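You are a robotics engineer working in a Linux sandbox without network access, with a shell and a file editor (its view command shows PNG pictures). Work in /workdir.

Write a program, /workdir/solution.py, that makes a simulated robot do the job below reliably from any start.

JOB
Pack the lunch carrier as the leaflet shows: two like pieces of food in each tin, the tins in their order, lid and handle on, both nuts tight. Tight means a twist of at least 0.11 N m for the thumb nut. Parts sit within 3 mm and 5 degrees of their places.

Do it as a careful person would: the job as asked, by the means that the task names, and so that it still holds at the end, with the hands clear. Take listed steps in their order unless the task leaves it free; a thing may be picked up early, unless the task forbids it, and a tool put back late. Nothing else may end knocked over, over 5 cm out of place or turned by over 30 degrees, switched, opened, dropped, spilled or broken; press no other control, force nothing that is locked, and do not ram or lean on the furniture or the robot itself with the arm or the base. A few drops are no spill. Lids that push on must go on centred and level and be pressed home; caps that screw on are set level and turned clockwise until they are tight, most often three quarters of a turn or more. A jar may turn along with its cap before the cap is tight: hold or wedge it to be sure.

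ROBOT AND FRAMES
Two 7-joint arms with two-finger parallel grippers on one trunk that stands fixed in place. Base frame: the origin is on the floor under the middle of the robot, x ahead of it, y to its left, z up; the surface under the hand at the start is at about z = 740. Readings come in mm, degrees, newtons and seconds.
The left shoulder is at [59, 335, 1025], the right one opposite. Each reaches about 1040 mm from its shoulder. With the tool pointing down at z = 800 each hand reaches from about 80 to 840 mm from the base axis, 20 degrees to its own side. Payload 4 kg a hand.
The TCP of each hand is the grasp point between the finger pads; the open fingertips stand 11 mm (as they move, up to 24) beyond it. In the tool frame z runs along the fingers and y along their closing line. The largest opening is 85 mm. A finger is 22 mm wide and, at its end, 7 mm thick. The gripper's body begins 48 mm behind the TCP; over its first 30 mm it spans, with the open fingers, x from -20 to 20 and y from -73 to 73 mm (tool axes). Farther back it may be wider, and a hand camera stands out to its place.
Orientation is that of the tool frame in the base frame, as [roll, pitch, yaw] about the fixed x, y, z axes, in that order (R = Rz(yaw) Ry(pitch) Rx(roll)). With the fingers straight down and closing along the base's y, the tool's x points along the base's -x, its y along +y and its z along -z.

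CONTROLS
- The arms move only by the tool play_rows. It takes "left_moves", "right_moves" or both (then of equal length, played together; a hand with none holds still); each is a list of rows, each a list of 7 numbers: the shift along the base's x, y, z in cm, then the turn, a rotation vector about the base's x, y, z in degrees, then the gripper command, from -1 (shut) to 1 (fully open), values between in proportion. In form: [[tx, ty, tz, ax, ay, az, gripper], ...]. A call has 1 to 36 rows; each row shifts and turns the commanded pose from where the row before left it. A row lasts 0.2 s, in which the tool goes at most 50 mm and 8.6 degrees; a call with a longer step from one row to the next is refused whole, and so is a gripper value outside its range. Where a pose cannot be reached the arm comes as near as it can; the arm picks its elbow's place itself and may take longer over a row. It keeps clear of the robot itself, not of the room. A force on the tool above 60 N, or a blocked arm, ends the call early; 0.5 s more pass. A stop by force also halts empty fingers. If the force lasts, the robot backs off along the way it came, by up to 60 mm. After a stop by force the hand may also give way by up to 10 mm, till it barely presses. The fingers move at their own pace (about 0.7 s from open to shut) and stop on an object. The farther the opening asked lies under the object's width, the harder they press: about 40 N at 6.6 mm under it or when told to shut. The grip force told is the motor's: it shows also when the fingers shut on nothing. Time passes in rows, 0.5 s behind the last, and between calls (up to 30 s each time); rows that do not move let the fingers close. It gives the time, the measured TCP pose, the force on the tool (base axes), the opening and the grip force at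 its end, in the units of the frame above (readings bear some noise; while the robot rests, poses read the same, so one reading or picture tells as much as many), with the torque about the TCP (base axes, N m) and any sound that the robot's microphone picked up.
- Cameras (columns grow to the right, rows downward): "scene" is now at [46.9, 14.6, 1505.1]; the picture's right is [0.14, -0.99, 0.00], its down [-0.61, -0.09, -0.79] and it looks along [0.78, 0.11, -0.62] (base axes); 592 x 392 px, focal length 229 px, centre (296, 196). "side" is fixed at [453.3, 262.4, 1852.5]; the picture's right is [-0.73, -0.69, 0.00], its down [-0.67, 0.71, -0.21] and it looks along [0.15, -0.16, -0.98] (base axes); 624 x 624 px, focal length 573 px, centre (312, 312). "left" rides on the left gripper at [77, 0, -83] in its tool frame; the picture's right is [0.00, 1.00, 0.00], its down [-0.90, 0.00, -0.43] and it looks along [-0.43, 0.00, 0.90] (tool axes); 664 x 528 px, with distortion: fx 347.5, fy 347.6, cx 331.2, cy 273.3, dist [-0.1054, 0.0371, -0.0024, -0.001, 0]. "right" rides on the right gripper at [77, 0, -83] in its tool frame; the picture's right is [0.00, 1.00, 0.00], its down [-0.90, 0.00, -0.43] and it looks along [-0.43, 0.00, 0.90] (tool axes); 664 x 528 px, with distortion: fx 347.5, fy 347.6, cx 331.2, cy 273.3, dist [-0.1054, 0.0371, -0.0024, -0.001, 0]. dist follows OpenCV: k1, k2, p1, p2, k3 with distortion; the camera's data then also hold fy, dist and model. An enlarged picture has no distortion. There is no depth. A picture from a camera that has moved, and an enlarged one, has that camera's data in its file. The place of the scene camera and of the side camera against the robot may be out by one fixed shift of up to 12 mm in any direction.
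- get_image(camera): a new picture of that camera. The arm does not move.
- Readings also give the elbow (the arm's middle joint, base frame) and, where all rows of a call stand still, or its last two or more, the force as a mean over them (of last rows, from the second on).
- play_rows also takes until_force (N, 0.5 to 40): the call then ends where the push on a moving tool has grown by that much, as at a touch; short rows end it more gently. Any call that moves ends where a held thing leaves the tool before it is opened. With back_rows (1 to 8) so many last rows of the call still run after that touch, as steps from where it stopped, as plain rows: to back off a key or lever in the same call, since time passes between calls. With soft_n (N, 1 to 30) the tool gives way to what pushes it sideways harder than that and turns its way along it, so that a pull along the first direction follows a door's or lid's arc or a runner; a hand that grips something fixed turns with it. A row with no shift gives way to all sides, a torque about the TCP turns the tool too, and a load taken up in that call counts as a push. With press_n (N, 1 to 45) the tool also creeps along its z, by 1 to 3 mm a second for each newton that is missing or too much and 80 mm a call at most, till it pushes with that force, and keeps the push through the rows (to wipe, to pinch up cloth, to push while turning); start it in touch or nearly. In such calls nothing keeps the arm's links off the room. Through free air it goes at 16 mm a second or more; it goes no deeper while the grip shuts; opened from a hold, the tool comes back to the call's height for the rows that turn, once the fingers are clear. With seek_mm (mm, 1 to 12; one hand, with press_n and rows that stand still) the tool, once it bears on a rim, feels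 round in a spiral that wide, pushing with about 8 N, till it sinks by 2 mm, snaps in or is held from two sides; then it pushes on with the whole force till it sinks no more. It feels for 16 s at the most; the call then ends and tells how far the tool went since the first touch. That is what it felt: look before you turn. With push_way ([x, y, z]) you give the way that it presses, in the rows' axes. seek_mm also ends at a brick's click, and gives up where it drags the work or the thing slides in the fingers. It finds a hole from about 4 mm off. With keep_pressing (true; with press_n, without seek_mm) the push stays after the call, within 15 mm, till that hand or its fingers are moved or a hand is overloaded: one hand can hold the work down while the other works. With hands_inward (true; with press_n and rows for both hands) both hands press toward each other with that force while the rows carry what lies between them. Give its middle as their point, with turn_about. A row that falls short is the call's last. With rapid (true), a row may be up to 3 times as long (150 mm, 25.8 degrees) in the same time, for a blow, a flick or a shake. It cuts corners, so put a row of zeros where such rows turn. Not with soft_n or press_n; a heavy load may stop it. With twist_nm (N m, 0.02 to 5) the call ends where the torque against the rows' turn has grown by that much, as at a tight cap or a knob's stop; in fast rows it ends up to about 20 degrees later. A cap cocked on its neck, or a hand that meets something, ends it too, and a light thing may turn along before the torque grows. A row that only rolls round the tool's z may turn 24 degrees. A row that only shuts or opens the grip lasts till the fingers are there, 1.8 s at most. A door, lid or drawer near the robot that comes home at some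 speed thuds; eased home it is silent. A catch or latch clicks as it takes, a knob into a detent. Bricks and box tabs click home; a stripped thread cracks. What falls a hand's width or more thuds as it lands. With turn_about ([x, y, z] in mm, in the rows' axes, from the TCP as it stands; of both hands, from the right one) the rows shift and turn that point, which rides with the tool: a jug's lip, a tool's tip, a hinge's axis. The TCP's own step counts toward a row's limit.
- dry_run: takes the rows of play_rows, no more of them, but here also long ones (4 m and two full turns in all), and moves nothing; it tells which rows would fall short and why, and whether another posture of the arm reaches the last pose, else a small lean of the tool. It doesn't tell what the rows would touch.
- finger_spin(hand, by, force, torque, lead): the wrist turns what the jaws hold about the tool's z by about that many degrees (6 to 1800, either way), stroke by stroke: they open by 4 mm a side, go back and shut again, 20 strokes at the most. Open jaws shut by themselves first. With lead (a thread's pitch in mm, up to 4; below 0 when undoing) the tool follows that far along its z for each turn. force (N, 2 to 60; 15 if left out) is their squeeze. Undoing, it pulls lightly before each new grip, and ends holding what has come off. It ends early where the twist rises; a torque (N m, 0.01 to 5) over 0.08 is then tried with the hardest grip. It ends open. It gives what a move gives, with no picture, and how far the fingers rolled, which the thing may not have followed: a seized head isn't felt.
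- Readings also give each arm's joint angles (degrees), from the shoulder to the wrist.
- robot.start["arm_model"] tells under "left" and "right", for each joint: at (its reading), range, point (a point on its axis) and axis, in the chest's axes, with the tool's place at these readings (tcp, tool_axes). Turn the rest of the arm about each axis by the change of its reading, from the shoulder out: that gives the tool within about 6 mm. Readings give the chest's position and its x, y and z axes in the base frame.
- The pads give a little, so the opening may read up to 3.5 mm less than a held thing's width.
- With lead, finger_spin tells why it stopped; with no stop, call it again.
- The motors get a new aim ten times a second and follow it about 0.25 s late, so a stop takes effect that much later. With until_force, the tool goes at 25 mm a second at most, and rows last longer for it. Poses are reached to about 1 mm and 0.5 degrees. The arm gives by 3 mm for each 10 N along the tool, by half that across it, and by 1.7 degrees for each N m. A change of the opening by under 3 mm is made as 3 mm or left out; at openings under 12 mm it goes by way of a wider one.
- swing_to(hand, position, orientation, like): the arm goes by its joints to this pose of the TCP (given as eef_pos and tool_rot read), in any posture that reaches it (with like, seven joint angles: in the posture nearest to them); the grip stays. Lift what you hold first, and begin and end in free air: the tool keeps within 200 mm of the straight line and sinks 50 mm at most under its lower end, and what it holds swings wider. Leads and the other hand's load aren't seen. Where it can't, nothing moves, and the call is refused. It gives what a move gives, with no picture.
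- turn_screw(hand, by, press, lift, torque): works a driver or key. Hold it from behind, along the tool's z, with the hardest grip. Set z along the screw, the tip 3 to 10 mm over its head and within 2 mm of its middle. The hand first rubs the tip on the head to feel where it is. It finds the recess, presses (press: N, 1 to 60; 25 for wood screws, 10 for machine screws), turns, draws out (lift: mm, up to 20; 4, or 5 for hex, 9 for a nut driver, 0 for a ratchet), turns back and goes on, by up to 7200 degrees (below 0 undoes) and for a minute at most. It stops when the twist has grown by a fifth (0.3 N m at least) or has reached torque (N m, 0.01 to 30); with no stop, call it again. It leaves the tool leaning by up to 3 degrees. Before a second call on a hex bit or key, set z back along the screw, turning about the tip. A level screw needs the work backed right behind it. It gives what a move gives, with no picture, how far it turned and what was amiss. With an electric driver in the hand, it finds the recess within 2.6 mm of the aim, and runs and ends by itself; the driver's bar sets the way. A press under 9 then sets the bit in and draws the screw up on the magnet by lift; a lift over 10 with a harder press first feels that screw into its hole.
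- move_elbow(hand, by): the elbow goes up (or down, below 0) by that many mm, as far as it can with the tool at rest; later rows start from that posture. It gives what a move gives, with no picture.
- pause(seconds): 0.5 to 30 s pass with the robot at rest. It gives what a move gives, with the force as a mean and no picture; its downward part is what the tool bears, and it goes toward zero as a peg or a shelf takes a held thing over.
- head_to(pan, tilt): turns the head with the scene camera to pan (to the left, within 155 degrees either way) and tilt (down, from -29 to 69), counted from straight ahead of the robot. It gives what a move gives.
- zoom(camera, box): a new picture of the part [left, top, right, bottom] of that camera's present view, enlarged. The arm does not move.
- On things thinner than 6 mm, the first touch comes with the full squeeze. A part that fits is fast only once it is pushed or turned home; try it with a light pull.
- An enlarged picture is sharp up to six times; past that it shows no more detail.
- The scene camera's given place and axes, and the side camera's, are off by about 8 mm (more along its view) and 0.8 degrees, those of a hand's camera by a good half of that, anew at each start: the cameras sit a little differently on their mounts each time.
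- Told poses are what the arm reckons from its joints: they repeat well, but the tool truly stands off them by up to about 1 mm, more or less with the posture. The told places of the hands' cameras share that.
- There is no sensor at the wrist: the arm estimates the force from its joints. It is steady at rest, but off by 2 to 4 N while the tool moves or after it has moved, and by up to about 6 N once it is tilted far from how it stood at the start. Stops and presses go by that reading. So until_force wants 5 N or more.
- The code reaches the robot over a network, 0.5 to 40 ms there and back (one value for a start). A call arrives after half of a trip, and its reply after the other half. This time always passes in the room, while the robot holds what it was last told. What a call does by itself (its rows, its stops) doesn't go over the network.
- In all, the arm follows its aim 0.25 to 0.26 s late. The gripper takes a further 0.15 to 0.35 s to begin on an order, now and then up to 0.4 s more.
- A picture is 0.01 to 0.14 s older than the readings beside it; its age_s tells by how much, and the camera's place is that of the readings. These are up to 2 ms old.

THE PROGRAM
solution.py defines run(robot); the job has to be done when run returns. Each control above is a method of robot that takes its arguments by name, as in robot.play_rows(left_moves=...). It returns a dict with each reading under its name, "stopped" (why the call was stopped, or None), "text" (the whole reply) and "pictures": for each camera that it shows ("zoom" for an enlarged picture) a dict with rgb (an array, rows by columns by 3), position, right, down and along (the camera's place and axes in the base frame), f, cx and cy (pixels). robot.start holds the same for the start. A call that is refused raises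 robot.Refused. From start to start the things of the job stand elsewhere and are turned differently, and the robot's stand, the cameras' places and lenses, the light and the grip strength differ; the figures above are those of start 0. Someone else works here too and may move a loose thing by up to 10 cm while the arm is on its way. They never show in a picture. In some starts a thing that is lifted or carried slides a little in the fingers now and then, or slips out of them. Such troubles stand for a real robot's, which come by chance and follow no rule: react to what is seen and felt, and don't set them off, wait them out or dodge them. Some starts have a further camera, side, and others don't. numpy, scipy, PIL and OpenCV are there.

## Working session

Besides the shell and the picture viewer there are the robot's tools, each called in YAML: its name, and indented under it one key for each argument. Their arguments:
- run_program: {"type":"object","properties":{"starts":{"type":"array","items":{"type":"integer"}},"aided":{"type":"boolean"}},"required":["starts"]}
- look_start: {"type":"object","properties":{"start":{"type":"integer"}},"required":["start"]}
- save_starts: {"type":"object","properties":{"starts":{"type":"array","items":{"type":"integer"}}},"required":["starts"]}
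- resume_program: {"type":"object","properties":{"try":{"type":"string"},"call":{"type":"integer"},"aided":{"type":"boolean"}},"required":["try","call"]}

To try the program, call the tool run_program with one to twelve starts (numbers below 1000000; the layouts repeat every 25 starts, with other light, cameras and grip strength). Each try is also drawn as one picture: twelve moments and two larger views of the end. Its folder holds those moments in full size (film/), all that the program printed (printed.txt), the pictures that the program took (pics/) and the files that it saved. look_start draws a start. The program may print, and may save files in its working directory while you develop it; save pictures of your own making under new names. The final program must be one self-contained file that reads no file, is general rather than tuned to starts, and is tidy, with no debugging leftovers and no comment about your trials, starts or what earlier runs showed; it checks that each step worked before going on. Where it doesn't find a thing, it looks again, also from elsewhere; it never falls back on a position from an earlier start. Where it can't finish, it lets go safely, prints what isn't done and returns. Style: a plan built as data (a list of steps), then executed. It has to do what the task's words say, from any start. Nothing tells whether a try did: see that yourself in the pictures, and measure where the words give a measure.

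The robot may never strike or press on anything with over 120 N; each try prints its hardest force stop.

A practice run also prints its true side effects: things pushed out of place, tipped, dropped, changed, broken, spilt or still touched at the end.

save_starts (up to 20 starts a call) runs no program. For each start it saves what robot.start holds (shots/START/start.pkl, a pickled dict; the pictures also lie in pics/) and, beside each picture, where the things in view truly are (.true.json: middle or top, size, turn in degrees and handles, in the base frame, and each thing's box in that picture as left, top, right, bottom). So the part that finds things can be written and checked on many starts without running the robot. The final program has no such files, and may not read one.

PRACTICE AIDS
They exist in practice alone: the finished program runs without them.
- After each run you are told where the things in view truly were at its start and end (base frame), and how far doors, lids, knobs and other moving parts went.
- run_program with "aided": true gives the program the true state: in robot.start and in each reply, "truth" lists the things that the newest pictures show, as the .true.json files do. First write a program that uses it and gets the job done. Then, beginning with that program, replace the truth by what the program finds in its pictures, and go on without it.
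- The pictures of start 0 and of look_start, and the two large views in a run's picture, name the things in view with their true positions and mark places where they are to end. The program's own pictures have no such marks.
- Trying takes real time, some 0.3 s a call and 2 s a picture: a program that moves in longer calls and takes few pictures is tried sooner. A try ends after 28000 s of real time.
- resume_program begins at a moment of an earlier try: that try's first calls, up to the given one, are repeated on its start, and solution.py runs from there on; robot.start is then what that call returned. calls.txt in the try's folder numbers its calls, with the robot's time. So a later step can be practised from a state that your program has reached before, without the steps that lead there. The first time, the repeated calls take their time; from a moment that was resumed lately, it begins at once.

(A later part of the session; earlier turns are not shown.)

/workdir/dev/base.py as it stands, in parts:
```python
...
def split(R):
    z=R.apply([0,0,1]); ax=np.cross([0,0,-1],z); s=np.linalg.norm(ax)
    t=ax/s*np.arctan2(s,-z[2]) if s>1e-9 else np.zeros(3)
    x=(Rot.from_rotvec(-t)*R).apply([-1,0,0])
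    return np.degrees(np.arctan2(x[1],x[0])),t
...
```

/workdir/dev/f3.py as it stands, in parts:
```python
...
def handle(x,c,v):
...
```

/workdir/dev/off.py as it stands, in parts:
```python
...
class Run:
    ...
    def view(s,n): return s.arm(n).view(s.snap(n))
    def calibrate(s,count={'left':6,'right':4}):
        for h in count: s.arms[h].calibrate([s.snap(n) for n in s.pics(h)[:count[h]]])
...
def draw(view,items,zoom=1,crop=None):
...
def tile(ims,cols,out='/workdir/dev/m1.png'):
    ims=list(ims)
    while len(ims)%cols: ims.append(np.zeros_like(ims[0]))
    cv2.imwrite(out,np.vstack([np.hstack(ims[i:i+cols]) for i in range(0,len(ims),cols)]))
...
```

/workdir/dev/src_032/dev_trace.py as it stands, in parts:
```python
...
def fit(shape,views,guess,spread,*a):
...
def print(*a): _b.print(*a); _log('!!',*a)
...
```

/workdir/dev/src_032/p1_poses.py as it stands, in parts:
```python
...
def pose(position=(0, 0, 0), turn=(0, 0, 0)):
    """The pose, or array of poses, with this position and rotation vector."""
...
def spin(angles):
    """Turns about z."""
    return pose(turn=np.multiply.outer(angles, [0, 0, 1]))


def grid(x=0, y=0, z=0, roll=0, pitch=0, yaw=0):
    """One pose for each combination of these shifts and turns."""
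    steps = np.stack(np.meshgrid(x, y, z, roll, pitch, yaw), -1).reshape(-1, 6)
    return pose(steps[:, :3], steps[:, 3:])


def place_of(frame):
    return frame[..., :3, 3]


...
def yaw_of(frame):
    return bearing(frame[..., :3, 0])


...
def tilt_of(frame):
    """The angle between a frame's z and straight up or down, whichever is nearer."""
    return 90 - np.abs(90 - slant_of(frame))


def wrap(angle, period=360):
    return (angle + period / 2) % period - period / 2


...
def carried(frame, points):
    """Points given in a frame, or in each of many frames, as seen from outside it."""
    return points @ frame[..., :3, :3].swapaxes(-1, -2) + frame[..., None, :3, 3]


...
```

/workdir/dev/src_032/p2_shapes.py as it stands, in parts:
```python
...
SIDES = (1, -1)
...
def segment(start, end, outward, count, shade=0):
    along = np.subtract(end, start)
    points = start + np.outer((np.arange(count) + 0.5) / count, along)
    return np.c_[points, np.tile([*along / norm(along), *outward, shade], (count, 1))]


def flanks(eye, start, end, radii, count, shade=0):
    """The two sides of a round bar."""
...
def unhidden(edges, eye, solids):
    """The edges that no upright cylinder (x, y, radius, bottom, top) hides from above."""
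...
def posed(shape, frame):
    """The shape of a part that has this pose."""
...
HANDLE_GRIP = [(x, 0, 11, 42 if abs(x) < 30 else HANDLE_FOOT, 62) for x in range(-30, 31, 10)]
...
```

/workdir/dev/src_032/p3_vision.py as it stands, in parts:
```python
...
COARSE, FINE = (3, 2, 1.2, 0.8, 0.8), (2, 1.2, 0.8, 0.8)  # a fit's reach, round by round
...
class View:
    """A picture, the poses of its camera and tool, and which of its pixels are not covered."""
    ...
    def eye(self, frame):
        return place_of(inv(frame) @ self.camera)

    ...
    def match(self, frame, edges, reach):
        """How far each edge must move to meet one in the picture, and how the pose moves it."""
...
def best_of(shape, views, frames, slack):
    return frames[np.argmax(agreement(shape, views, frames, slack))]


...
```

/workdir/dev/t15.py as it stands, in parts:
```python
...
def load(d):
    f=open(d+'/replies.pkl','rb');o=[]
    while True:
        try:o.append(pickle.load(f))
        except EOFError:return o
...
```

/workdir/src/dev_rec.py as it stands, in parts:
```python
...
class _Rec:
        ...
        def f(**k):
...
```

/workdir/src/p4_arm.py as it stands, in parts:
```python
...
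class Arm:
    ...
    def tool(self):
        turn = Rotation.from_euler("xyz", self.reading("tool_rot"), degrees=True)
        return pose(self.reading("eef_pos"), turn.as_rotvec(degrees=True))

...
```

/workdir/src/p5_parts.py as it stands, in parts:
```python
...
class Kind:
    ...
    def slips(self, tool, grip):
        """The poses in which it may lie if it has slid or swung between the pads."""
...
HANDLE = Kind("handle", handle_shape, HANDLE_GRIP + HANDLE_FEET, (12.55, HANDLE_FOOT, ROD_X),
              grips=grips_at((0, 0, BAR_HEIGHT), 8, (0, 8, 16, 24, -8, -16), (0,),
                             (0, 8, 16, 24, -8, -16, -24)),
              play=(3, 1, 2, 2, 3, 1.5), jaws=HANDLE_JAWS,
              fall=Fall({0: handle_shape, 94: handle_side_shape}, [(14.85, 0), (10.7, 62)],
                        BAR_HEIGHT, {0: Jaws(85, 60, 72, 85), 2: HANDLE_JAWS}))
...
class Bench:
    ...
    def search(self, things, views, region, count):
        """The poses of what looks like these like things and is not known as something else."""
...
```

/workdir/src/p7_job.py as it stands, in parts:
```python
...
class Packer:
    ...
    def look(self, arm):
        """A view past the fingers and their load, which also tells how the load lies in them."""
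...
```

View /workdir/dev/m1.png

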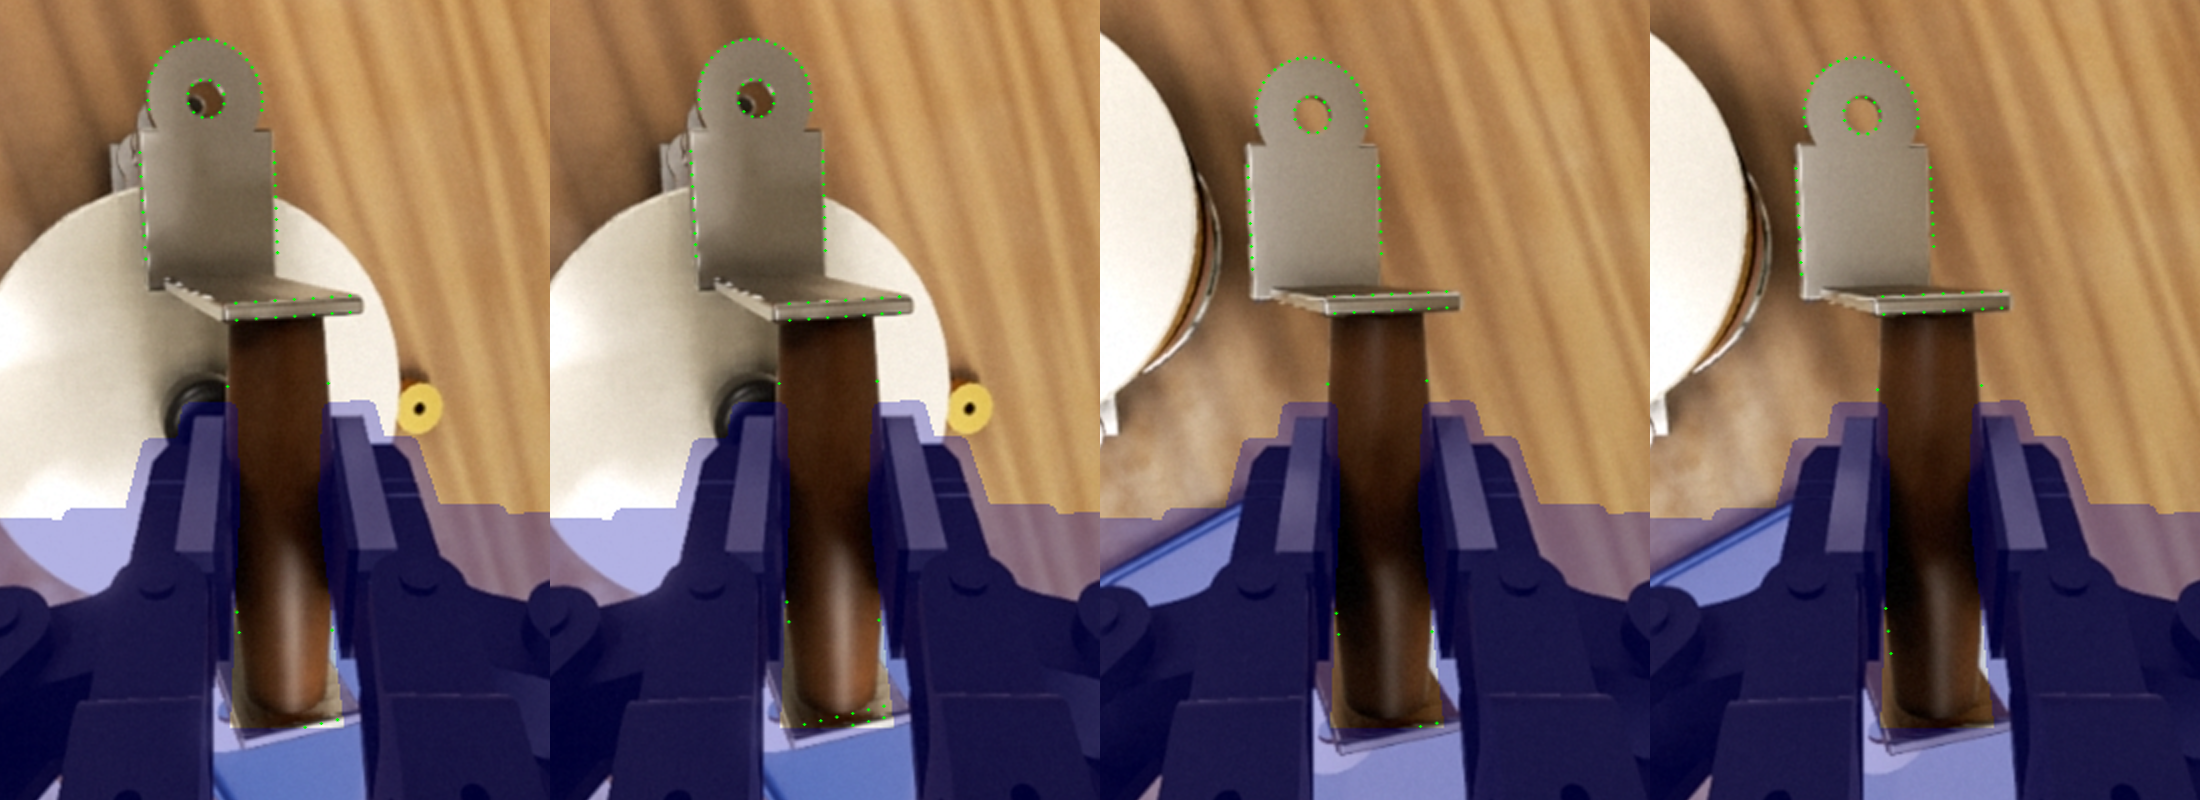

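```bash
cd /workdir && export OMP_NUM_THREADS=1; cat > dev/t45.py <<'E'
"""dataset of handle-in-hand views"""
exec(open('dev/off.py').read())
import re
D=[]
for d in sorted(glob.glob('runs/03[23]_start*'))+sorted(glob.glob('runs/029_start*')):
    name=os.path.basename(d); L=open(d+'/log.txt').read()
    m=re.search(r'== pack the handle #(\d+)',L); m2=re.search(r'== pack the nut #(\d+)',L)
    if not(m and m2): continue
    R=Run(name); R.calibrate(); a,b=int(m[1]),int(m2[1]); seq=[]; before=[]; anchor=None
    for n in range(a+1,b+1):
        nm,k,o=R.rep[n]; rd=R.read[n]
        if nm=='play_rows':
            h='left' if 'left_moves' in k else 'right'
            held=16<rd[h+'_finger_gap']<20 and rd[h+'_finger_force']>5
            if held and anchor is None and len(before)>=2:
                R.link.readings=rd; tool=R.arms[h].tool; vs=[R.view(x) for x in before[-2:]]
                T=[t for t in R.rep[before[-1]][2]['truth'] if 'handle' in t['name']][0]
                g=pose((*T['centre'][:2],740))@spin(T['yaw']); f,q=fit(handle_shape,vs,g,HANDLE.standing)
                if (inv(f)@tool)[0,0]>0: f=f@spin(180)
                anchor=inv(f)@tool; seq=[]; D.append(dict(run=name,anchor=anchor,seq=seq,table=(vs,f)))
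            if not held and rd[h+'_finger_force']<1: anchor=None
        if nm=='get_image':
            T=[t for t in o['truth'] if 'handle' in t['name']]
            if anchor is None: before.append(n)
            elif T: v=R.view(n); seq.append((n,v,T[0],rd[k['camera']+'_finger_gap']))
for e in D:
    for v in e['table'][0]+[s[1] for s in e['seq']]: v.image=None; v.fields={}; v.picture={k:x for k,x in v.picture.items() if k!='rgb'}
pickle.dump([dict(e,table=([v.__dict__ for v in e['table'][0]],e['table'][1]),seq=[(n,v.__dict__,T,g) for n,v,T,g in e['seq']]) for e in D],open('dev/handle.pkl','wb'))
print(len(D),sum(len(e['seq']) for e in D))
E
time python3 dev/t45.py; cat > dev/t46.py <<'E'
exec(open('dev/off.py').read())
def mk(d):
    v=View(dict(d['picture'],rgb=d['rgb']),d['camera'],d['tool']); v.clear=d['clear']; return v
D=pickle.load(open('dev/handle.pkl','rb'))
E
python3 - <<'E'
exec(open('dev/t46.py').read())
def extra(eye):
    e=[]
    for s in SIDES:
        e+=[flanks(eye,(24*s,0,52),(33*s,0,52),(7.95,7.4),5)]
        for k in SIDES:
            e+=[segment((66*s,9.5*k,4),(66*s,14.5*k,4),(s,0,0),3),segment((34.2*s,10.7*k,61.8),(36.5*s,10.7*k,61.8),(0,k,0),2)]
    return np.vstack(e)
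ims=[]
for e in D[:12:3]:
    v=mk(e['table'][0][1]); f=e['table'][1]
    s=np.sign(v.eye(f)[0])
    ims.append(draw(v,[(handle_shape,f),(extra,f,(0,0,255))],4,(place_of(f@pose((45*s,0,35))),290)))
tile(ims,2)
E
```

```text
37 242
real	1m3.013s
user	0m56.746s
sys	0m5.845s
```

View /workdir/dev/m1.png

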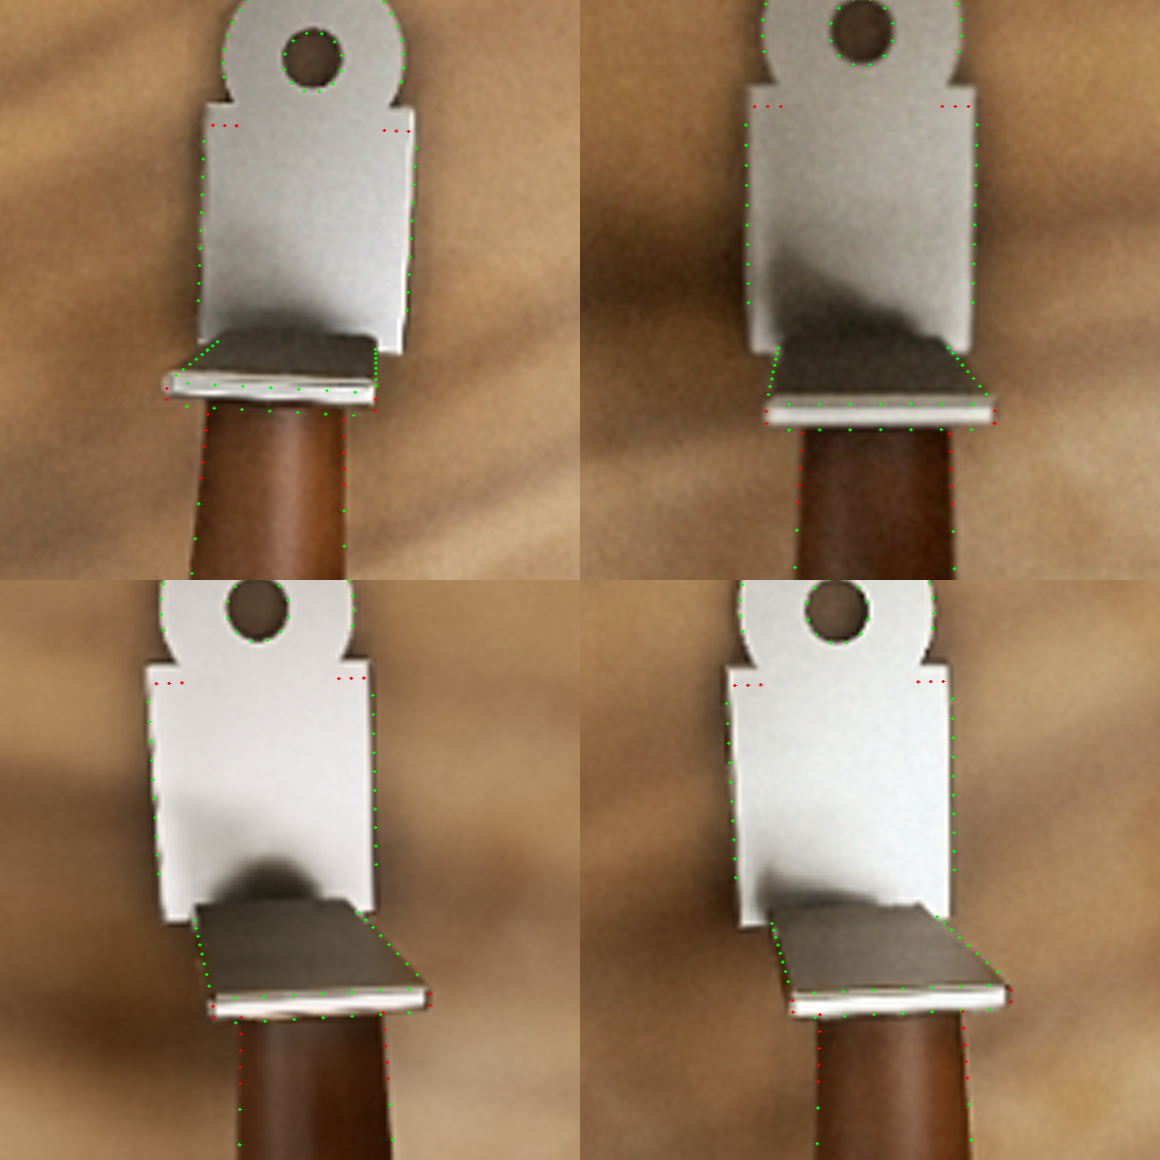

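```bash
cd /workdir && export OMP_NUM_THREADS=1; cat > dev/t47.py <<'E'
exec(open('dev/t46.py').read())
old=handle_shape
def new(eye):
    e=[old(eye)]
    for s in SIDES:
        e+=[flanks(eye,(24*s,0,52),(33*s,0,52),(7.95,7.4),6)]
        for k in SIDES:
            e+=[unhidden(segment((69*s,11.8*k,4),(69*s,14.5*k,4),(s,0,0),2),eye,HANDLE_GRIP),segment((34.4*s,10.6*k,61.8),(36.3*s,10.6*k,61.8),(0,k,0),3)]
    return np.vstack(e)
def look0(shape,view,anchor,thr):
    kind=HANDLE
    frame,q=fit(shape,[view],view.tool@inv(anchor),kind.play)
    s=best_of(shape,[view],kind.slips(view.tool,anchor),0.7); s,m=fit(shape,[view],s,kind.play,FINE)
    if m>q+thr: return s,m,inv(s)@view.tool,1
    return frame,q,anchor,0
def pad(anchor):
    y=anchor[:3,1]; P=np.eye(4); y=y-y[0]*np.array([1,0,0]); y/=norm(y); P[:3,:3]=np.c_[(1,0,0),y,np.cross((1,0,0),y)]; P[:3,3]=(0,0,52); return P
def look1(shape,view,anchor,thr,spread=(2,.3,1.5,2,2,.4),first=None):
    P=pad(anchor); sh=posed(shape,inv(P))
    frame,q=fit(sh,[view],view.tool@inv(anchor)@P,spread)
    c=view.tool@inv(anchor)@P@grid(np.arange(-4,5)*3,0,np.arange(-4,4)*2,0,np.arange(-6,7)*2.5)
    c=(c[:,None]@grid(roll=np.arange(-12,13,2))).reshape(-1,4,4)
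    s=best_of(sh,[view],c,0.7); s,m=fit(sh,[view],s,spread,FINE)
    if m>q+thr: return s@inv(P),m,inv(s@inv(P))@view.tool,1
    return frame@inv(P),q,anchor,0
for e in D: e['seq']=[(n,mk(v),T,g) for n,v,T,g in e['seq']]
def test(nm,look,shape,thr,verbose=0,**k):
    E=[];ns=0;bad=set()
    for e in D:
        a=e['anchor']
        for n,v,T,g in e['seq']:
            f,q,a,s=look(shape,v,a,thr,**k); ns+=s
            d=carried(f,np.array([[0,0,31]]))[0]-T['centre']; r=[norm(d[:2]),abs(d[2]),abs(wrap(yaw_of(f)-T['yaw'],180)),abs(tilt_of(f)-T['tilt']),q]; E.append(r)
            if r[0]>2.5 or r[1]>3 or r[2]>1.5 or r[3]>2.5: bad.add(e['run']); verbose and print('  ',e['run'],n,s,d,np.array(r[2:]),T['tilt'])
    E=np.array(E); print(nm,'slips',ns,'mean',E.mean(0),'p95',np.percentile(E[:,:4],95,0),'bad',((E[:,0]>2.5)|(E[:,1]>3)|(E[:,2]>1.5)|(E[:,3]>2.5)).sum(),sorted(bad),flush=True)
if __name__=='__main__':
    test('old',look0,old,.03); test('new',look0,new,.03); test('pad new',look1,new,.03); test('pad new .1',look1,new,.1,1)
E
time timeout 570 python3 dev/t47.py
```

```text
old slips 33 mean [1.24 3.25 0.97 0.98 0.8 ] p95 [6.13 8.71 3.83 2.92] bad 63 ['032_start51', '032_start61', '033_start62', '033_start69']
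new slips 31 mean [1.1  2.95 0.68 0.97 0.76] p95 [4.45 7.55 2.85 3.49] bad 60 ['032_start51', '032_start61', '033_start62', '033_start69']
pad new slips 19 mean [0.92 2.51 1.   1.05 0.73] p95 [2.28 6.04 3.93 4.1 ] bad 56 ['032_start51', '033_start62', '033_start69']
   032_start51 368 0 [  2.23  -0.9  169.13] [ 0.22  1.68 -0.03] 0
   033_start62 318 0 [0.62 0.49 1.  ] [1.64 3.54 0.67] 0
   033_start62 320 0 [0.5  0.35 0.55] [2.24 3.37 0.63] 0
   033_start62 322 0 [0.65 0.61 0.97] [2.37 4.15 0.57] 0
   033_start62 325 1 [-0.02  0.72  2.11] [2.66 0.25 0.47] 4
   033_start62 326 0 [-0.12  0.78  1.31] [2.56 0.11 0.47] 4
   033_start62 328 0 [0.49 0.41 2.07] [2.56 2.56 0.58] 5
   033_start62 330 0 [ 0.15 -0.07  0.71] [3.29 0.   0.53] 3
   033_start62 335 1 [-0.11 -0.76  7.43] [3.76 1.09 0.41] 4
   033_start62 336 0 [-0.25 -0.74  7.3 ] [3.49 0.73 0.42] 4
   033_start62 338 0 [0.06 0.11 8.06] [3.89 3.33 0.51] 6
   033_start62 340 0 [-0.55 -0.58  7.89] [3.93 3.08 0.41] 6
   033_start62 343 0 [-0.02 -0.44  7.44] [4.52 1.34 0.37] 6
   033_start62 345 0 [-0.64 -1.22  7.15] [4.32 1.49 0.41] 7
   033_start62 346 0 [-0.6  -1.29  7.2 ] [4.28 1.48 0.39] 7
   033_start62 349 1 [ 0.32 -0.05  1.98] [4.07 3.83 0.59] 5
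   033_start62 351 0 [-0.37  0.11  1.22] [2.99 3.75 0.55] 5
   033_start62 354 1 [0.31 0.7  0.67] [2.62 2.32 0.48] 7
   033_start62 355 0 [0.26 0.92 0.56] [2.31 2.25 0.52] 7
   033_start62 357 0 [-0.05 -0.8   0.99] [3.25 2.64 0.56] 4
   033_start62 359 0 [-0.71 -0.21  0.44] [3.25 2.27 0.55] 4
   033_start62 362 0 [ 0.03 -0.2   0.46] [2.45 2.66 0.56] 4
   033_start62 364 0 [-0.7  -0.49 -0.02] [2.58 1.75 0.54] 4
   033_start62 367 1 [-0.4   0.17 -0.8 ] [1.99 1.6  0.57] 6
   033_start62 370 0 [ 0.33 -0.03 -0.4 ] [2.62 1.1  0.58] 2
   033_start62 373 0 [-0.47  0.66 -0.49] [1.95 1.23 0.56] 2
   033_start62 375 0 [ 0.36 -0.6   0.42] [2.15 0.79 0.54] 3
   033_start69 337 0 [ -3.75   3.51 167.43] [1.07 2.23 0.09] 0
   033_start69 370 1 [ 1.39  0.12 -3.  ] [2.74 4.12 0.61] 4
   033_start69 372 0 [ 1.35  0.56 -3.81] [3.22 4.21 0.52] 5
   033_start69 379 1 [  3.06   2.07 -10.91] [3.65 3.51 0.53] 5
   033_start69 380 0 [  3.04   1.98 -10.77] [3.59 3.31 0.54] 5
   033_start69 382 0 [  3.4    1.59 -11.04] [3.7  0.61 0.53] 3
   033_start69 384 1 [ 1.91 -0.09 -4.87] [3.38 1.5  0.64] 3
   033_start69 387 0 [ 1.88 -0.2  -5.06] [3.45 3.36 0.6 ] 5
   033_start69 388 1 [ 1.48  0.19 -0.79] [3.02 1.51 0.61] 5
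   033_start69 390 0 [ 1.66  0.62 -0.99] [2.68 2.36 0.64] 3
   033_start69 392 0 [ 1.12 -0.27 -0.64] [2.06 1.6  0.66] 3
   033_start69 395 1 [-0.13 -1.72  2.55] [2.69 1.32 0.66] 5
   033_start69 396 0 [ 0.01 -1.25  2.28] [2.58 1.   0.66] 5
   033_start69 399 0 [ 0.27 -2.46  2.06] [2.83 1.86 0.68] 3
   033_start69 401 0 [ 0.21 -1.98  2.36] [2.09 1.26 0.71] 3
   033_start69 404 0 [ 0.33 -2.84  2.23] [2.05 2.6  0.67] 3
   033_start69 406 0 [-0.1  -1.93  2.43] [2.48 1.33 0.66] 3
   033_start69 411 1 [ 2.42  2.79 -3.7 ] [2.39 1.32 0.66] 9
   033_start69 412 0 [ 2.42  2.77 -3.55] [2.28 1.2  0.65] 9
   033_start69 414 0 [ 1.97  2.37 -3.81] [3.01 1.93 0.65] 9
   033_start69 419 0 [ 3.32  2.22 -3.3 ] [4.05 2.86 0.6 ] 12
   033_start69 420 0 [ 3.37  2.22 -3.4 ] [4.17 2.94 0.58] 12
   033_start69 422 0 [ 3.47  1.83 -2.39] [4.29 3.3  0.66] 12
   033_start69 427 1 [ 3.88  1.98 -1.65] [4.3  4.1  0.62] 9
   033_start69 428 0 [ 3.79  1.45 -2.75] [4.23 3.53 0.65] 9
   033_start69 430 0 [ 3.55  1.85 -1.35] [4.02 3.9  0.65] 10
   033_start69 432 0 [2.25 1.46 1.  ] [3.06 4.26 0.57] 11
   033_start69 433 0 [2.19 2.   1.19] [3.01 4.33 0.56] 11
   033_start69 435 0 [-0.68 -2.62  1.34] [3.29 0.08 0.63] 2
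pad new .1 slips 14 mean [0.9  2.52 0.96 0.88 0.74] p95 [3.08 5.05 3.76 3.37] bad 56 ['032_start51', '033_start62', '033_start69']
real	8m25.610s
user	7m5.122s
sys	1m26.455s
```

```bash
cd /workdir && export OMP_NUM_THREADS=1; python3 - <<'E'
exec(open('dev/off.py').read())
D=pickle.load(open('dev/handle.pkl','rb'))
for e in D:
    a=e['anchor']; print(e['run'],'roll %.0f pitch %.0f'%(np.degrees(np.arcsin(a[2,1])),np.degrees(np.arcsin(a[2,0]))),'bar',place_of(inv(a)@pose((0,0,52))),len(e['seq']),'gap',[s[3] for s in e['seq'][:4]],'tilt',[s[2]['tilt'] for s in e['seq'][:6]])
E
```

```text
032_start50 roll -8 pitch 16 bar [ 0.36 -0.01  7.6 ] 5 gap [18.3, 18.3, 18.3, 18.3] tilt [0, 1, 1, 1, 1]
032_start51 roll -0 pitch 24 bar [-0.66 -0.01  8.48] 1 gap [0.0] tilt [0]
032_start51 roll 0 pitch 24 bar [0.31 0.16 7.56] 5 gap [18.5, 18.5, 18.5, 18.5] tilt [0, 0, 0, 0, 0]
032_start52 roll 0 pitch 8 bar [0.24 0.41 9.06] 5 gap [18.5, 18.5, 18.5, 18.5] tilt [0, 0, 0, 1, 1]
032_start53 roll 7 pitch 16 bar [0.29 0.57 7.06] 5 gap [18.4, 18.4, 18.4, 18.4] tilt [0, 0, 1, 0, 0]
032_start54 roll 8 pitch 16 bar [-0.14  0.42  7.53] 5 gap [18.5, 18.5, 18.5, 18.5] tilt [0, 0, 0, 1, 0]
032_start55 roll 8 pitch 8 bar [ 0.06 -0.43  7.8 ] 5 gap [18.4, 18.4, 18.4, 18.4] tilt [1, 0, 0, 2, 1]
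032_start56 roll 7 pitch 24 bar [ 0.93 -0.16  7.82] 5 gap [18.3, 18.3, 18.3, 18.3] tilt [0, 0, 0, 0, 1]
032_start57 roll 8 pitch 8 bar [0.68 0.06 7.57] 5 gap [18.5, 18.5, 18.5, 18.5] tilt [0, 1, 1, 0, 0]
032_start58 roll 8 pitch 8 bar [-0.79 -1.18  8.01] 5 gap [18.5, 18.5, 18.5, 18.5] tilt [1, 1, 1, 0, 0]
032_start59 roll 0 pitch 16 bar [-0.66 -0.41  8.98] 5 gap [18.9, 18.9, 18.9, 18.9] tilt [0, 0, 1, 1, 0]
032_start60 roll 8 pitch 8 bar [ 0.09 -0.21  8.33] 5 gap [18.5, 18.5, 18.5, 18.5] tilt [0, 0, 0, 1, 0]
032_start61 roll -0 pitch 8 bar [-0.04  0.01  8.37] 24 gap [18.5, 18.5, 18.5, 18.5] tilt [0, 4, 15, 14, 10, 10]
032_start61 roll -0 pitch 8 bar [-0.83  0.5   8.52] 5 gap [18.8, 18.8, 18.8, 18.8] tilt [0, 1, 0, 0, 0]
033_start62 roll 15 pitch 16 bar [ 0.64 -0.85  8.66] 26 gap [17.7, 17.7, 17.7, 17.7] tilt [0, 0, 0, 4, 4, 5]
033_start63 roll 24 pitch 8 bar [-0.78 -0.19  8.21] 5 gap [18.4, 18.4, 18.4, 18.4] tilt [0, 1, 1, 0, 0]
033_start64 roll 8 pitch 8 bar [-0.23 -0.09  8.3 ] 5 gap [18.4, 18.4, 18.4, 18.4] tilt [0, 1, 1, 1, 1]
033_start65 roll 8 pitch 8 bar [-0.04 -1.2   8.67] 5 gap [18.5, 18.5, 18.5, 18.5] tilt [1, 0, 0, 1, 0]
033_start66 roll 8 pitch 8 bar [-0.6  -1.31  8.4 ] 5 gap [18.5, 18.5, 18.5, 18.5] tilt [2, 1, 1, 1, 0]
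033_start68 roll -7 pitch 24 bar [-0.79  0.49  8.55] 5 gap [18.4, 18.4, 18.4, 18.4] tilt [0, 0, 0, 0, 0]
033_start69 roll 15 pitch 16 bar [-0.04  0.19  8.69] 1 gap [0.0] tilt [0]
033_start69 roll 15 pitch 16 bar [-0.69 -0.22  8.5 ] 29 gap [18.5, 18.5, 18.5, 18.5] tilt [0, 4, 5, 5, 5, 3]
033_start69 roll 8 pitch 16 bar [ 0.48 -0.33  9.14] 6 gap [18.5, 18.5, 18.5, 18.5] tilt [0, 1, 1, 1, 1, 0]
033_start70 roll -0 pitch 16 bar [-0.56 -1.08  8.6 ] 5 gap [18.8, 18.8, 18.8, 18.8] tilt [1, 0, 0, 1, 0]
033_start71 roll -8 pitch 16 bar [0.31 0.02 8.8 ] 5 gap [18.4, 18.4, 18.4, 18.4] tilt [0, 0, 1, 0, 0]
033_start72 roll 0 pitch 8 bar [-0.35 -0.38  9.04] 5 gap [18.8, 18.5, 18.5, 18.5] tilt [0, 4, 2, 3, 1]
033_start73 roll 16 pitch -0 bar [-0.4   0.27  7.28] 5 gap [18.4, 18.4, 18.4, 18.4] tilt [0, 1, 1, 1, 0]
029_start13 roll 24 pitch 8 bar [-0.43  0.36  8.18] 5 gap [18.4, 18.4, 18.4, 18.4] tilt [0, 0, 0, 1, 1]
029_start14 roll 8 pitch 8 bar [-0.4   0.03  8.87] 5 gap [18.5, 18.5, 18.5, 18.5] tilt [0, 1, 1, 1, 1]
029_start15 roll 8 pitch 8 bar [-0.17  0.45  8.3 ] 5 gap [18.5, 18.5, 18.5, 18.5] tilt [0, 1, 1, 0, 0]
029_start16 roll 8 pitch 8 bar [-0.07  0.69  8.25] 5 gap [18.2, 18.2, 18.2, 18.2] tilt [0, 0, 0, 1, 1]
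029_start17 roll 8 pitch 16 bar [-0.96 -0.66  7.96] 5 gap [18.5, 18.5, 18.5, 18.5] tilt [0, 0, 0, 1, 0]
029_start18 roll -7 pitch 24 bar [ 0.24 -0.22  7.68] 5 gap [18.4, 18.4, 18.4, 18.4] tilt [0, 1, 1, 0, 0]
029_start20 roll 0 pitch 16 bar [ 0.3  -0.68  8.75] 5 gap [18.9, 18.9, 18.9, 18.9] tilt [0, 3, 2, 3, 1]
029_start21 roll -7 pitch 16 bar [ 0.55 -0.39  7.42] 5 gap [18.4, 18.4, 18.4, 18.4] tilt [0, 1, 1, 0, 0]
029_start22 roll 8 pitch 8 bar [ 0.3  -0.3   7.21] 5 gap [18.4, 18.4, 18.4, 18.4] tilt [0, 1, 1, 1, 0]
029_start24 roll -8 pitch 24 bar [-0.29 -0.43  8.67] 5 gap [18.5, 18.5, 18.5, 18.5] tilt [0, 1, 0, 0, 0]
```

```bash
cd /workdir && export OMP_NUM_THREADS=1; python3 - <<'E'
import re,glob,os
num=r'(-?[\d.]+)'
for d in sorted(glob.glob('runs/029_start*')+glob.glob('runs/03[0-3]_start*')):
    L=open(d+'/log.txt').read().split('\n'); step=''; snd=None; out=[]
    for i,l in enumerate(L):
        if l.startswith('=='): step=l
        if 'pack the nut' not in step: continue
        m=re.match(r'  #\d+ [lr] \S+ n\d+ \[ *\S+ +\S+ +(\S+?) *\].* g (\S+) (\S+)',l)
        if not m: continue
        z=float(m[1])
        if "'until_force': 7" in l and z>890: snd=z
        if "'until_force': 9" in l:
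            lk=[x for x in L[i+1:i+3] if 'look nut' in x]
            e=re.search(r'\[ *\S+ +\S+ +(\S+?) *\] y.*err \[ *\S+ +\S+ +(\S+?) *\].*ttilt (\d+)',lk[0])
            est,err=float(e[1]),float(e[2])
            nxt=next(x for x in L[i+1:] if x.startswith('  #')); rel=float(re.search(r' g (\S+)',nxt)[1])>30
            out.append(f"{snd-z:.1f}|{est-881:.1f}|T{est-err-881:.0f}{'/t'+e[3] if int(e[3])>2 else ''}{'S' if 'stopped' in l else ''}{'' if rel else '*'}")
    print(os.path.basename(d),*out)
E
```

```text
029_start13 5.3|-0.9|T0S 6.1|2.8|T0S* 0.5|3.2|T6/t5S* 6.8|-2.8|T0
029_start14 5.7|-1.0|T0 5.6|-0.9|T0
029_start15 5.7|-0.5|T0 5.7|-0.7|T0
029_start16 5.8|-0.6|T0 5.3|-0.2|T0
029_start17 5.5|-0.8|T0 5.8|-1.2|T0
029_start18 5.6|-0.7|T0 5.8|-1.2|T0
029_start20 5.8|-0.5|T0 0.5|4.2|T6/t175S* 0.0|4.6|T6/t177S* 7.4|-2.9|T-2/t178
029_start21 5.7|-0.2|T0 0.6|4.2|T6S* 5.5|-1.1|T0
029_start22 5.6|-1.0|T0 6.7|0.9|T0S
029_start24 5.5|-0.2|T0 5.7|-0.8|T0
030_start0
030_start12
030_start19
030_start23
030_start3
030_start7
031_start1
031_start10
031_start2
031_start4
031_start5
031_start6
031_start8
031_start9
032_start50 5.5|0.0|T0 5.5|-0.6|T0
032_start51 5.9|-0.7|T0 5.8|-0.2|T0S
032_start52 6.0|-1.3|T0 5.7|-0.2|T0
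032_start53 5.6|-0.4|T0 5.5|-2.0|T0
032_start54 5.8|-0.9|T0 5.6|-0.4|T0
032_start55 6.8|0.0|T0 0.9|4.4|T4S* 6.4|-1.0|T0
032_start56 2.2|2.6|T3S* 5.8|-1.1|T0 6.2|-1.0|T0
032_start57 5.8|-0.3|T0 5.4|-0.5|T0
032_start58 5.8|0.0|T0 5.5|1.0|T0S
032_start59 6.4|2.6|T0*
032_start60 5.6|-0.8|T0 5.5|0.7|T0
032_start61 5.4|-0.8|T0 6.2|2.7|T0S
033_start62 1.2|4.0|T4S* 1.1|4.6|T5S* 0.1|5.2|T4S* 1.7|3.7|T4S* 0.1|5.3|T4S* 5.6|-0.2|T0 3.1|-2.2|T3/t10*
033_start63 6.0|-1.0|T0S 5.9|-1.1|T0S
033_start64 1.9|3.4|T4S* 5.7|-0.4|T0 5.8|-5.7|T0
033_start65 5.5|0.2|T0 5.8|-0.7|T0
033_start66 6.0|-0.6|T0 5.8|-0.7|T0
033_start67
033_start68 6.6|2.5|T7/t25* 5.5|0.0|T0 0.5|4.1|T6/t6S* 0.1|0.3|T6/t6S* -0.1|1.2|T6/t6S* -0.1|1.2|T6/t5S* 0.2|0.9|T6/t5S* 0.0|1.1|T6/t5S* 4.5|0.4|T3/t8
033_start69 5.9|-0.6|T0 5.5|-2.7|T0
033_start70 6.4|-1.3|T0 5.8|-1.2|T0
033_start71 1.0|5.8|T5S* 5.5|1.3|T0 5.9|-2.4|T0 5.7|-1.6|T0
033_start72 5.6|-0.7|T0 6.2|-0.1|T0S*
033_start73 5.6|-1.3|T0
```

```bash
cd /workdir && export OMP_NUM_THREADS=1; python3 - <<'E'
import re,glob,os,numpy as np
nr=0; npick=0
for d in sorted(glob.glob('runs/0[123]*_start*')):
    if not os.path.exists(d+'/log.txt'): continue
    L=open(d+'/log.txt').read().split('\n')
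    if any(l.startswith('XX') and 'fall' in l for l in L) or int(os.path.basename(d)[:3]) in(24,25,26,27,28,30,31): continue
    car=None; lift=None; prevheld=False; last=None; tl=None; nr+=any('pack the biscuit' in l for l in L); dist=0
    for i,l in enumerate(L):
        m=re.search(r'(follow|aim|inspect) (shape|frame_) v\d q\S+ \[ *(\S+) +(\S+) +(\S+) *\] y(\S+)',l)
        if m: car=np.array([float(m.group(k)) for k in (3,4)])
        m=re.match(r'  #\d+ [lr] (\S+) n(\d+) \[ *(\S+) +(\S+) +(\S+?) *\]',l)
        if m:
            t,n,p=float(m[1]),int(m[2]),np.array([float(m[k]) for k in(3,4,5)])
            if last is not None and last[1]==1 and n==4: lift=(last[0],last[2]); npick+=1
            last=(t,n,p)
        if l.startswith('!!') and re.search('left the tool|not in the hand',l) and lift:
            print(os.path.basename(d),l[3:24],'dt %.1f'%(last[0]-lift[0]),'moved %.0f up %.0f'%(np.hypot(*(last[2]-lift[1])[:2]),last[2][2]-lift[1][2]),'to carrier %.0f'%(np.hypot(*(last[2][:2]-car)) if car is not None else -1),'hand' if 'hand' in l.split(':')[1][-8:] else '')
print(nr,npick)
E
```

```text
029_start14 pack the green tin: t dt 1.3 moved 0 up 27 to carrier -1 hand
029_start15 pack the vine leaf: t dt 7.7 moved 205 up 51 to carrier 29 hand
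029_start15 pack the vine leaf: t dt 8.4 moved 205 up 70 to carrier 29 hand
029_start20 pack the biscuit: the dt 2.8 moved 1 up 115 to carrier 369 hand
029_start20 pack the nut: the lef dt 3.2 moved 1 up 211 to carrier 221 hand
029_start21 pack the biscuit: the dt 1.3 moved 0 up 25 to carrier 267 hand
029_start21 pack the nut: the lef dt 3.1 moved 0 up 162 to carrier 245 hand
032_start51 pack the handle: the  dt 1.2 moved 1 up 28 to carrier 441 hand
032_start51 pack the handle: the  dt 2.0 moved 1 up 69 to carrier 441 hand
032_start53 pack the nut: the lef dt 3.0 moved 1 up 211 to carrier 159 hand
032_start58 pack the lid: the lef dt 3.3 moved 8 up 165 to carrier 300 hand
032_start58 pack the nut: the lef dt 2.8 moved 1 up 147 to carrier 168 hand
033_start62 pack the nut: the lef dt 17.1 moved 94 up 201 to carrier 107 hand
033_start67 pack the yellow tin:  dt 4.0 moved 117 up 164 to carrier 170 hand
033_start67 pack the biscuit: the dt 4.8 moved 354 up 160 to carrier 32 hand
033_start68 pack the green tin: t dt 4.6 moved 264 up 163 to carrier -1 hand
033_start68 pack the vine leaf: t dt 3.9 moved 170 up 161 to carrier 197 hand
033_start68 pack the lid: the rig dt 1.3 moved 1 up 24 to carrier 256 hand
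033_start69 pack the handle: the  dt 1.4 moved 0 up 26 to carrier 507 hand
033_start70 pack the yellow tin:  dt 1.3 moved 1 up 27 to carrier 385 hand
033_start73 pack the green tin: t dt 3.1 moved 0 up 179 to carrier -1 hand
033_start73 pack the green tin: t dt 2.9 moved 0 up 151 to carrier -1 hand
48 501
```

```bash
cd /workdir && ls && ls dev | head -100 && wc -l src/* && cp -r src dev/src_033 && cat build.sh && cat dev/sub.py
```

```text
build.sh
dev
pics
runs
shots
solution.py
src
start0
ba.py
base.py
bias.py
cal8_0.json
cal8_10.json
cal8_15.json
cal8_23.json
cal8_6.json
cal_0_left_cam.json
cal_0_left_tcp.json
cal_4_left_cam.json
cal_4_left_tcp.json
cal_6_left_cam.json
cal_6_left_tcp.json
colours.pkl
f.sh
f0.png
f1.png
f2.png
f2.py
f3.png
f3.py
f4.png
fing.json
fit_fing.py
fit_tin.py
foodgr.py
fp.pkl
h0.png
h1.png
h2.png
h3.png
h4.png
handle.pkl
jj.py
jo.py
judge.py
l0.png
l1.png
l2.png
l3.png
l4.png
leaves.png
lg.sh
m1.png
m2.png
m3.png
mont.py
off.py
res.pkl
scenes0.png
scenes1.png
scenes2.png
scr.py
src_022
src_028
src_030
src_031
src_032
stack.py
sub.py
summ.py
summ.txt
t0.png
t1.png
t1.py
t10.py
t11.py
t12.py
t13.py
t14.py
t15.py
t16.py
t17.py
t18.py
t19.py
t2.png
t2.py
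t20.py
t21.py
t22.py
t23.py
t24.py
t25.py
t26.py
t27.py
t28.py
t29.py
t3.png
t3.py
t30.py
t31.py
t32.py
t33.py
t34.py
t35.py
t36.py
t37.py
t38.py
t39.py
   30 src/dev_rec.py
   10 src/dev_survey.py
   45 src/dev_trace.py
   23 src/p0_head.py
   85 src/p1_poses.py
  197 src/p2_shapes.py
  191 src/p3_vision.py
  215 src/p4_arm.py
  431 src/p5_parts.py
  251 src/p6_plan.py
  605 src/p7_job.py
 2083 total
#!/bin/bash
# build.sh [final | N]: N = number of plan steps to run, with tracing
cd /workdir
python3 - "$1" <<'PY'
import sys,glob
parts=[open(f).read().strip('\n') for f in sorted(glob.glob('src/p[0-9]_*.py'))]
s='\n\n\n'.join(parts)+'\n'
if sys.argv[1]!='final': s+=open('src/dev_rec.py').read()+f'_LAST={sys.argv[1] or 99}\n'+open('src/dev_trace.py').read()
open('solution.py','w').write(s)
PY
python3 -m py_compile solution.py; rm -rf __pycache__
def sub(f,a,b,n=1):
    f='/workdir/src/'+f if not f.startswith('/') else f
    import glob
    f=glob.glob(f+'*')[0]
    s=open(f).read(); assert s.count(a)>=1,(f,a)
    if n: assert s.count(a)==n,(f,a,s.count(a))
    open(f,'w').write(s.replace(a,b))
def cut(f,a,b,new):
    import glob
    f=glob.glob('/workdir/src/'+f+'*')[0]; s=open(f).read(); assert s.count(a)==1,(a,s.count(a))
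    i=s.index(a); j=s.index(b,i+1) if b else len(s)
    open(f,'w').write(s[:i]+new+s[j:])
```

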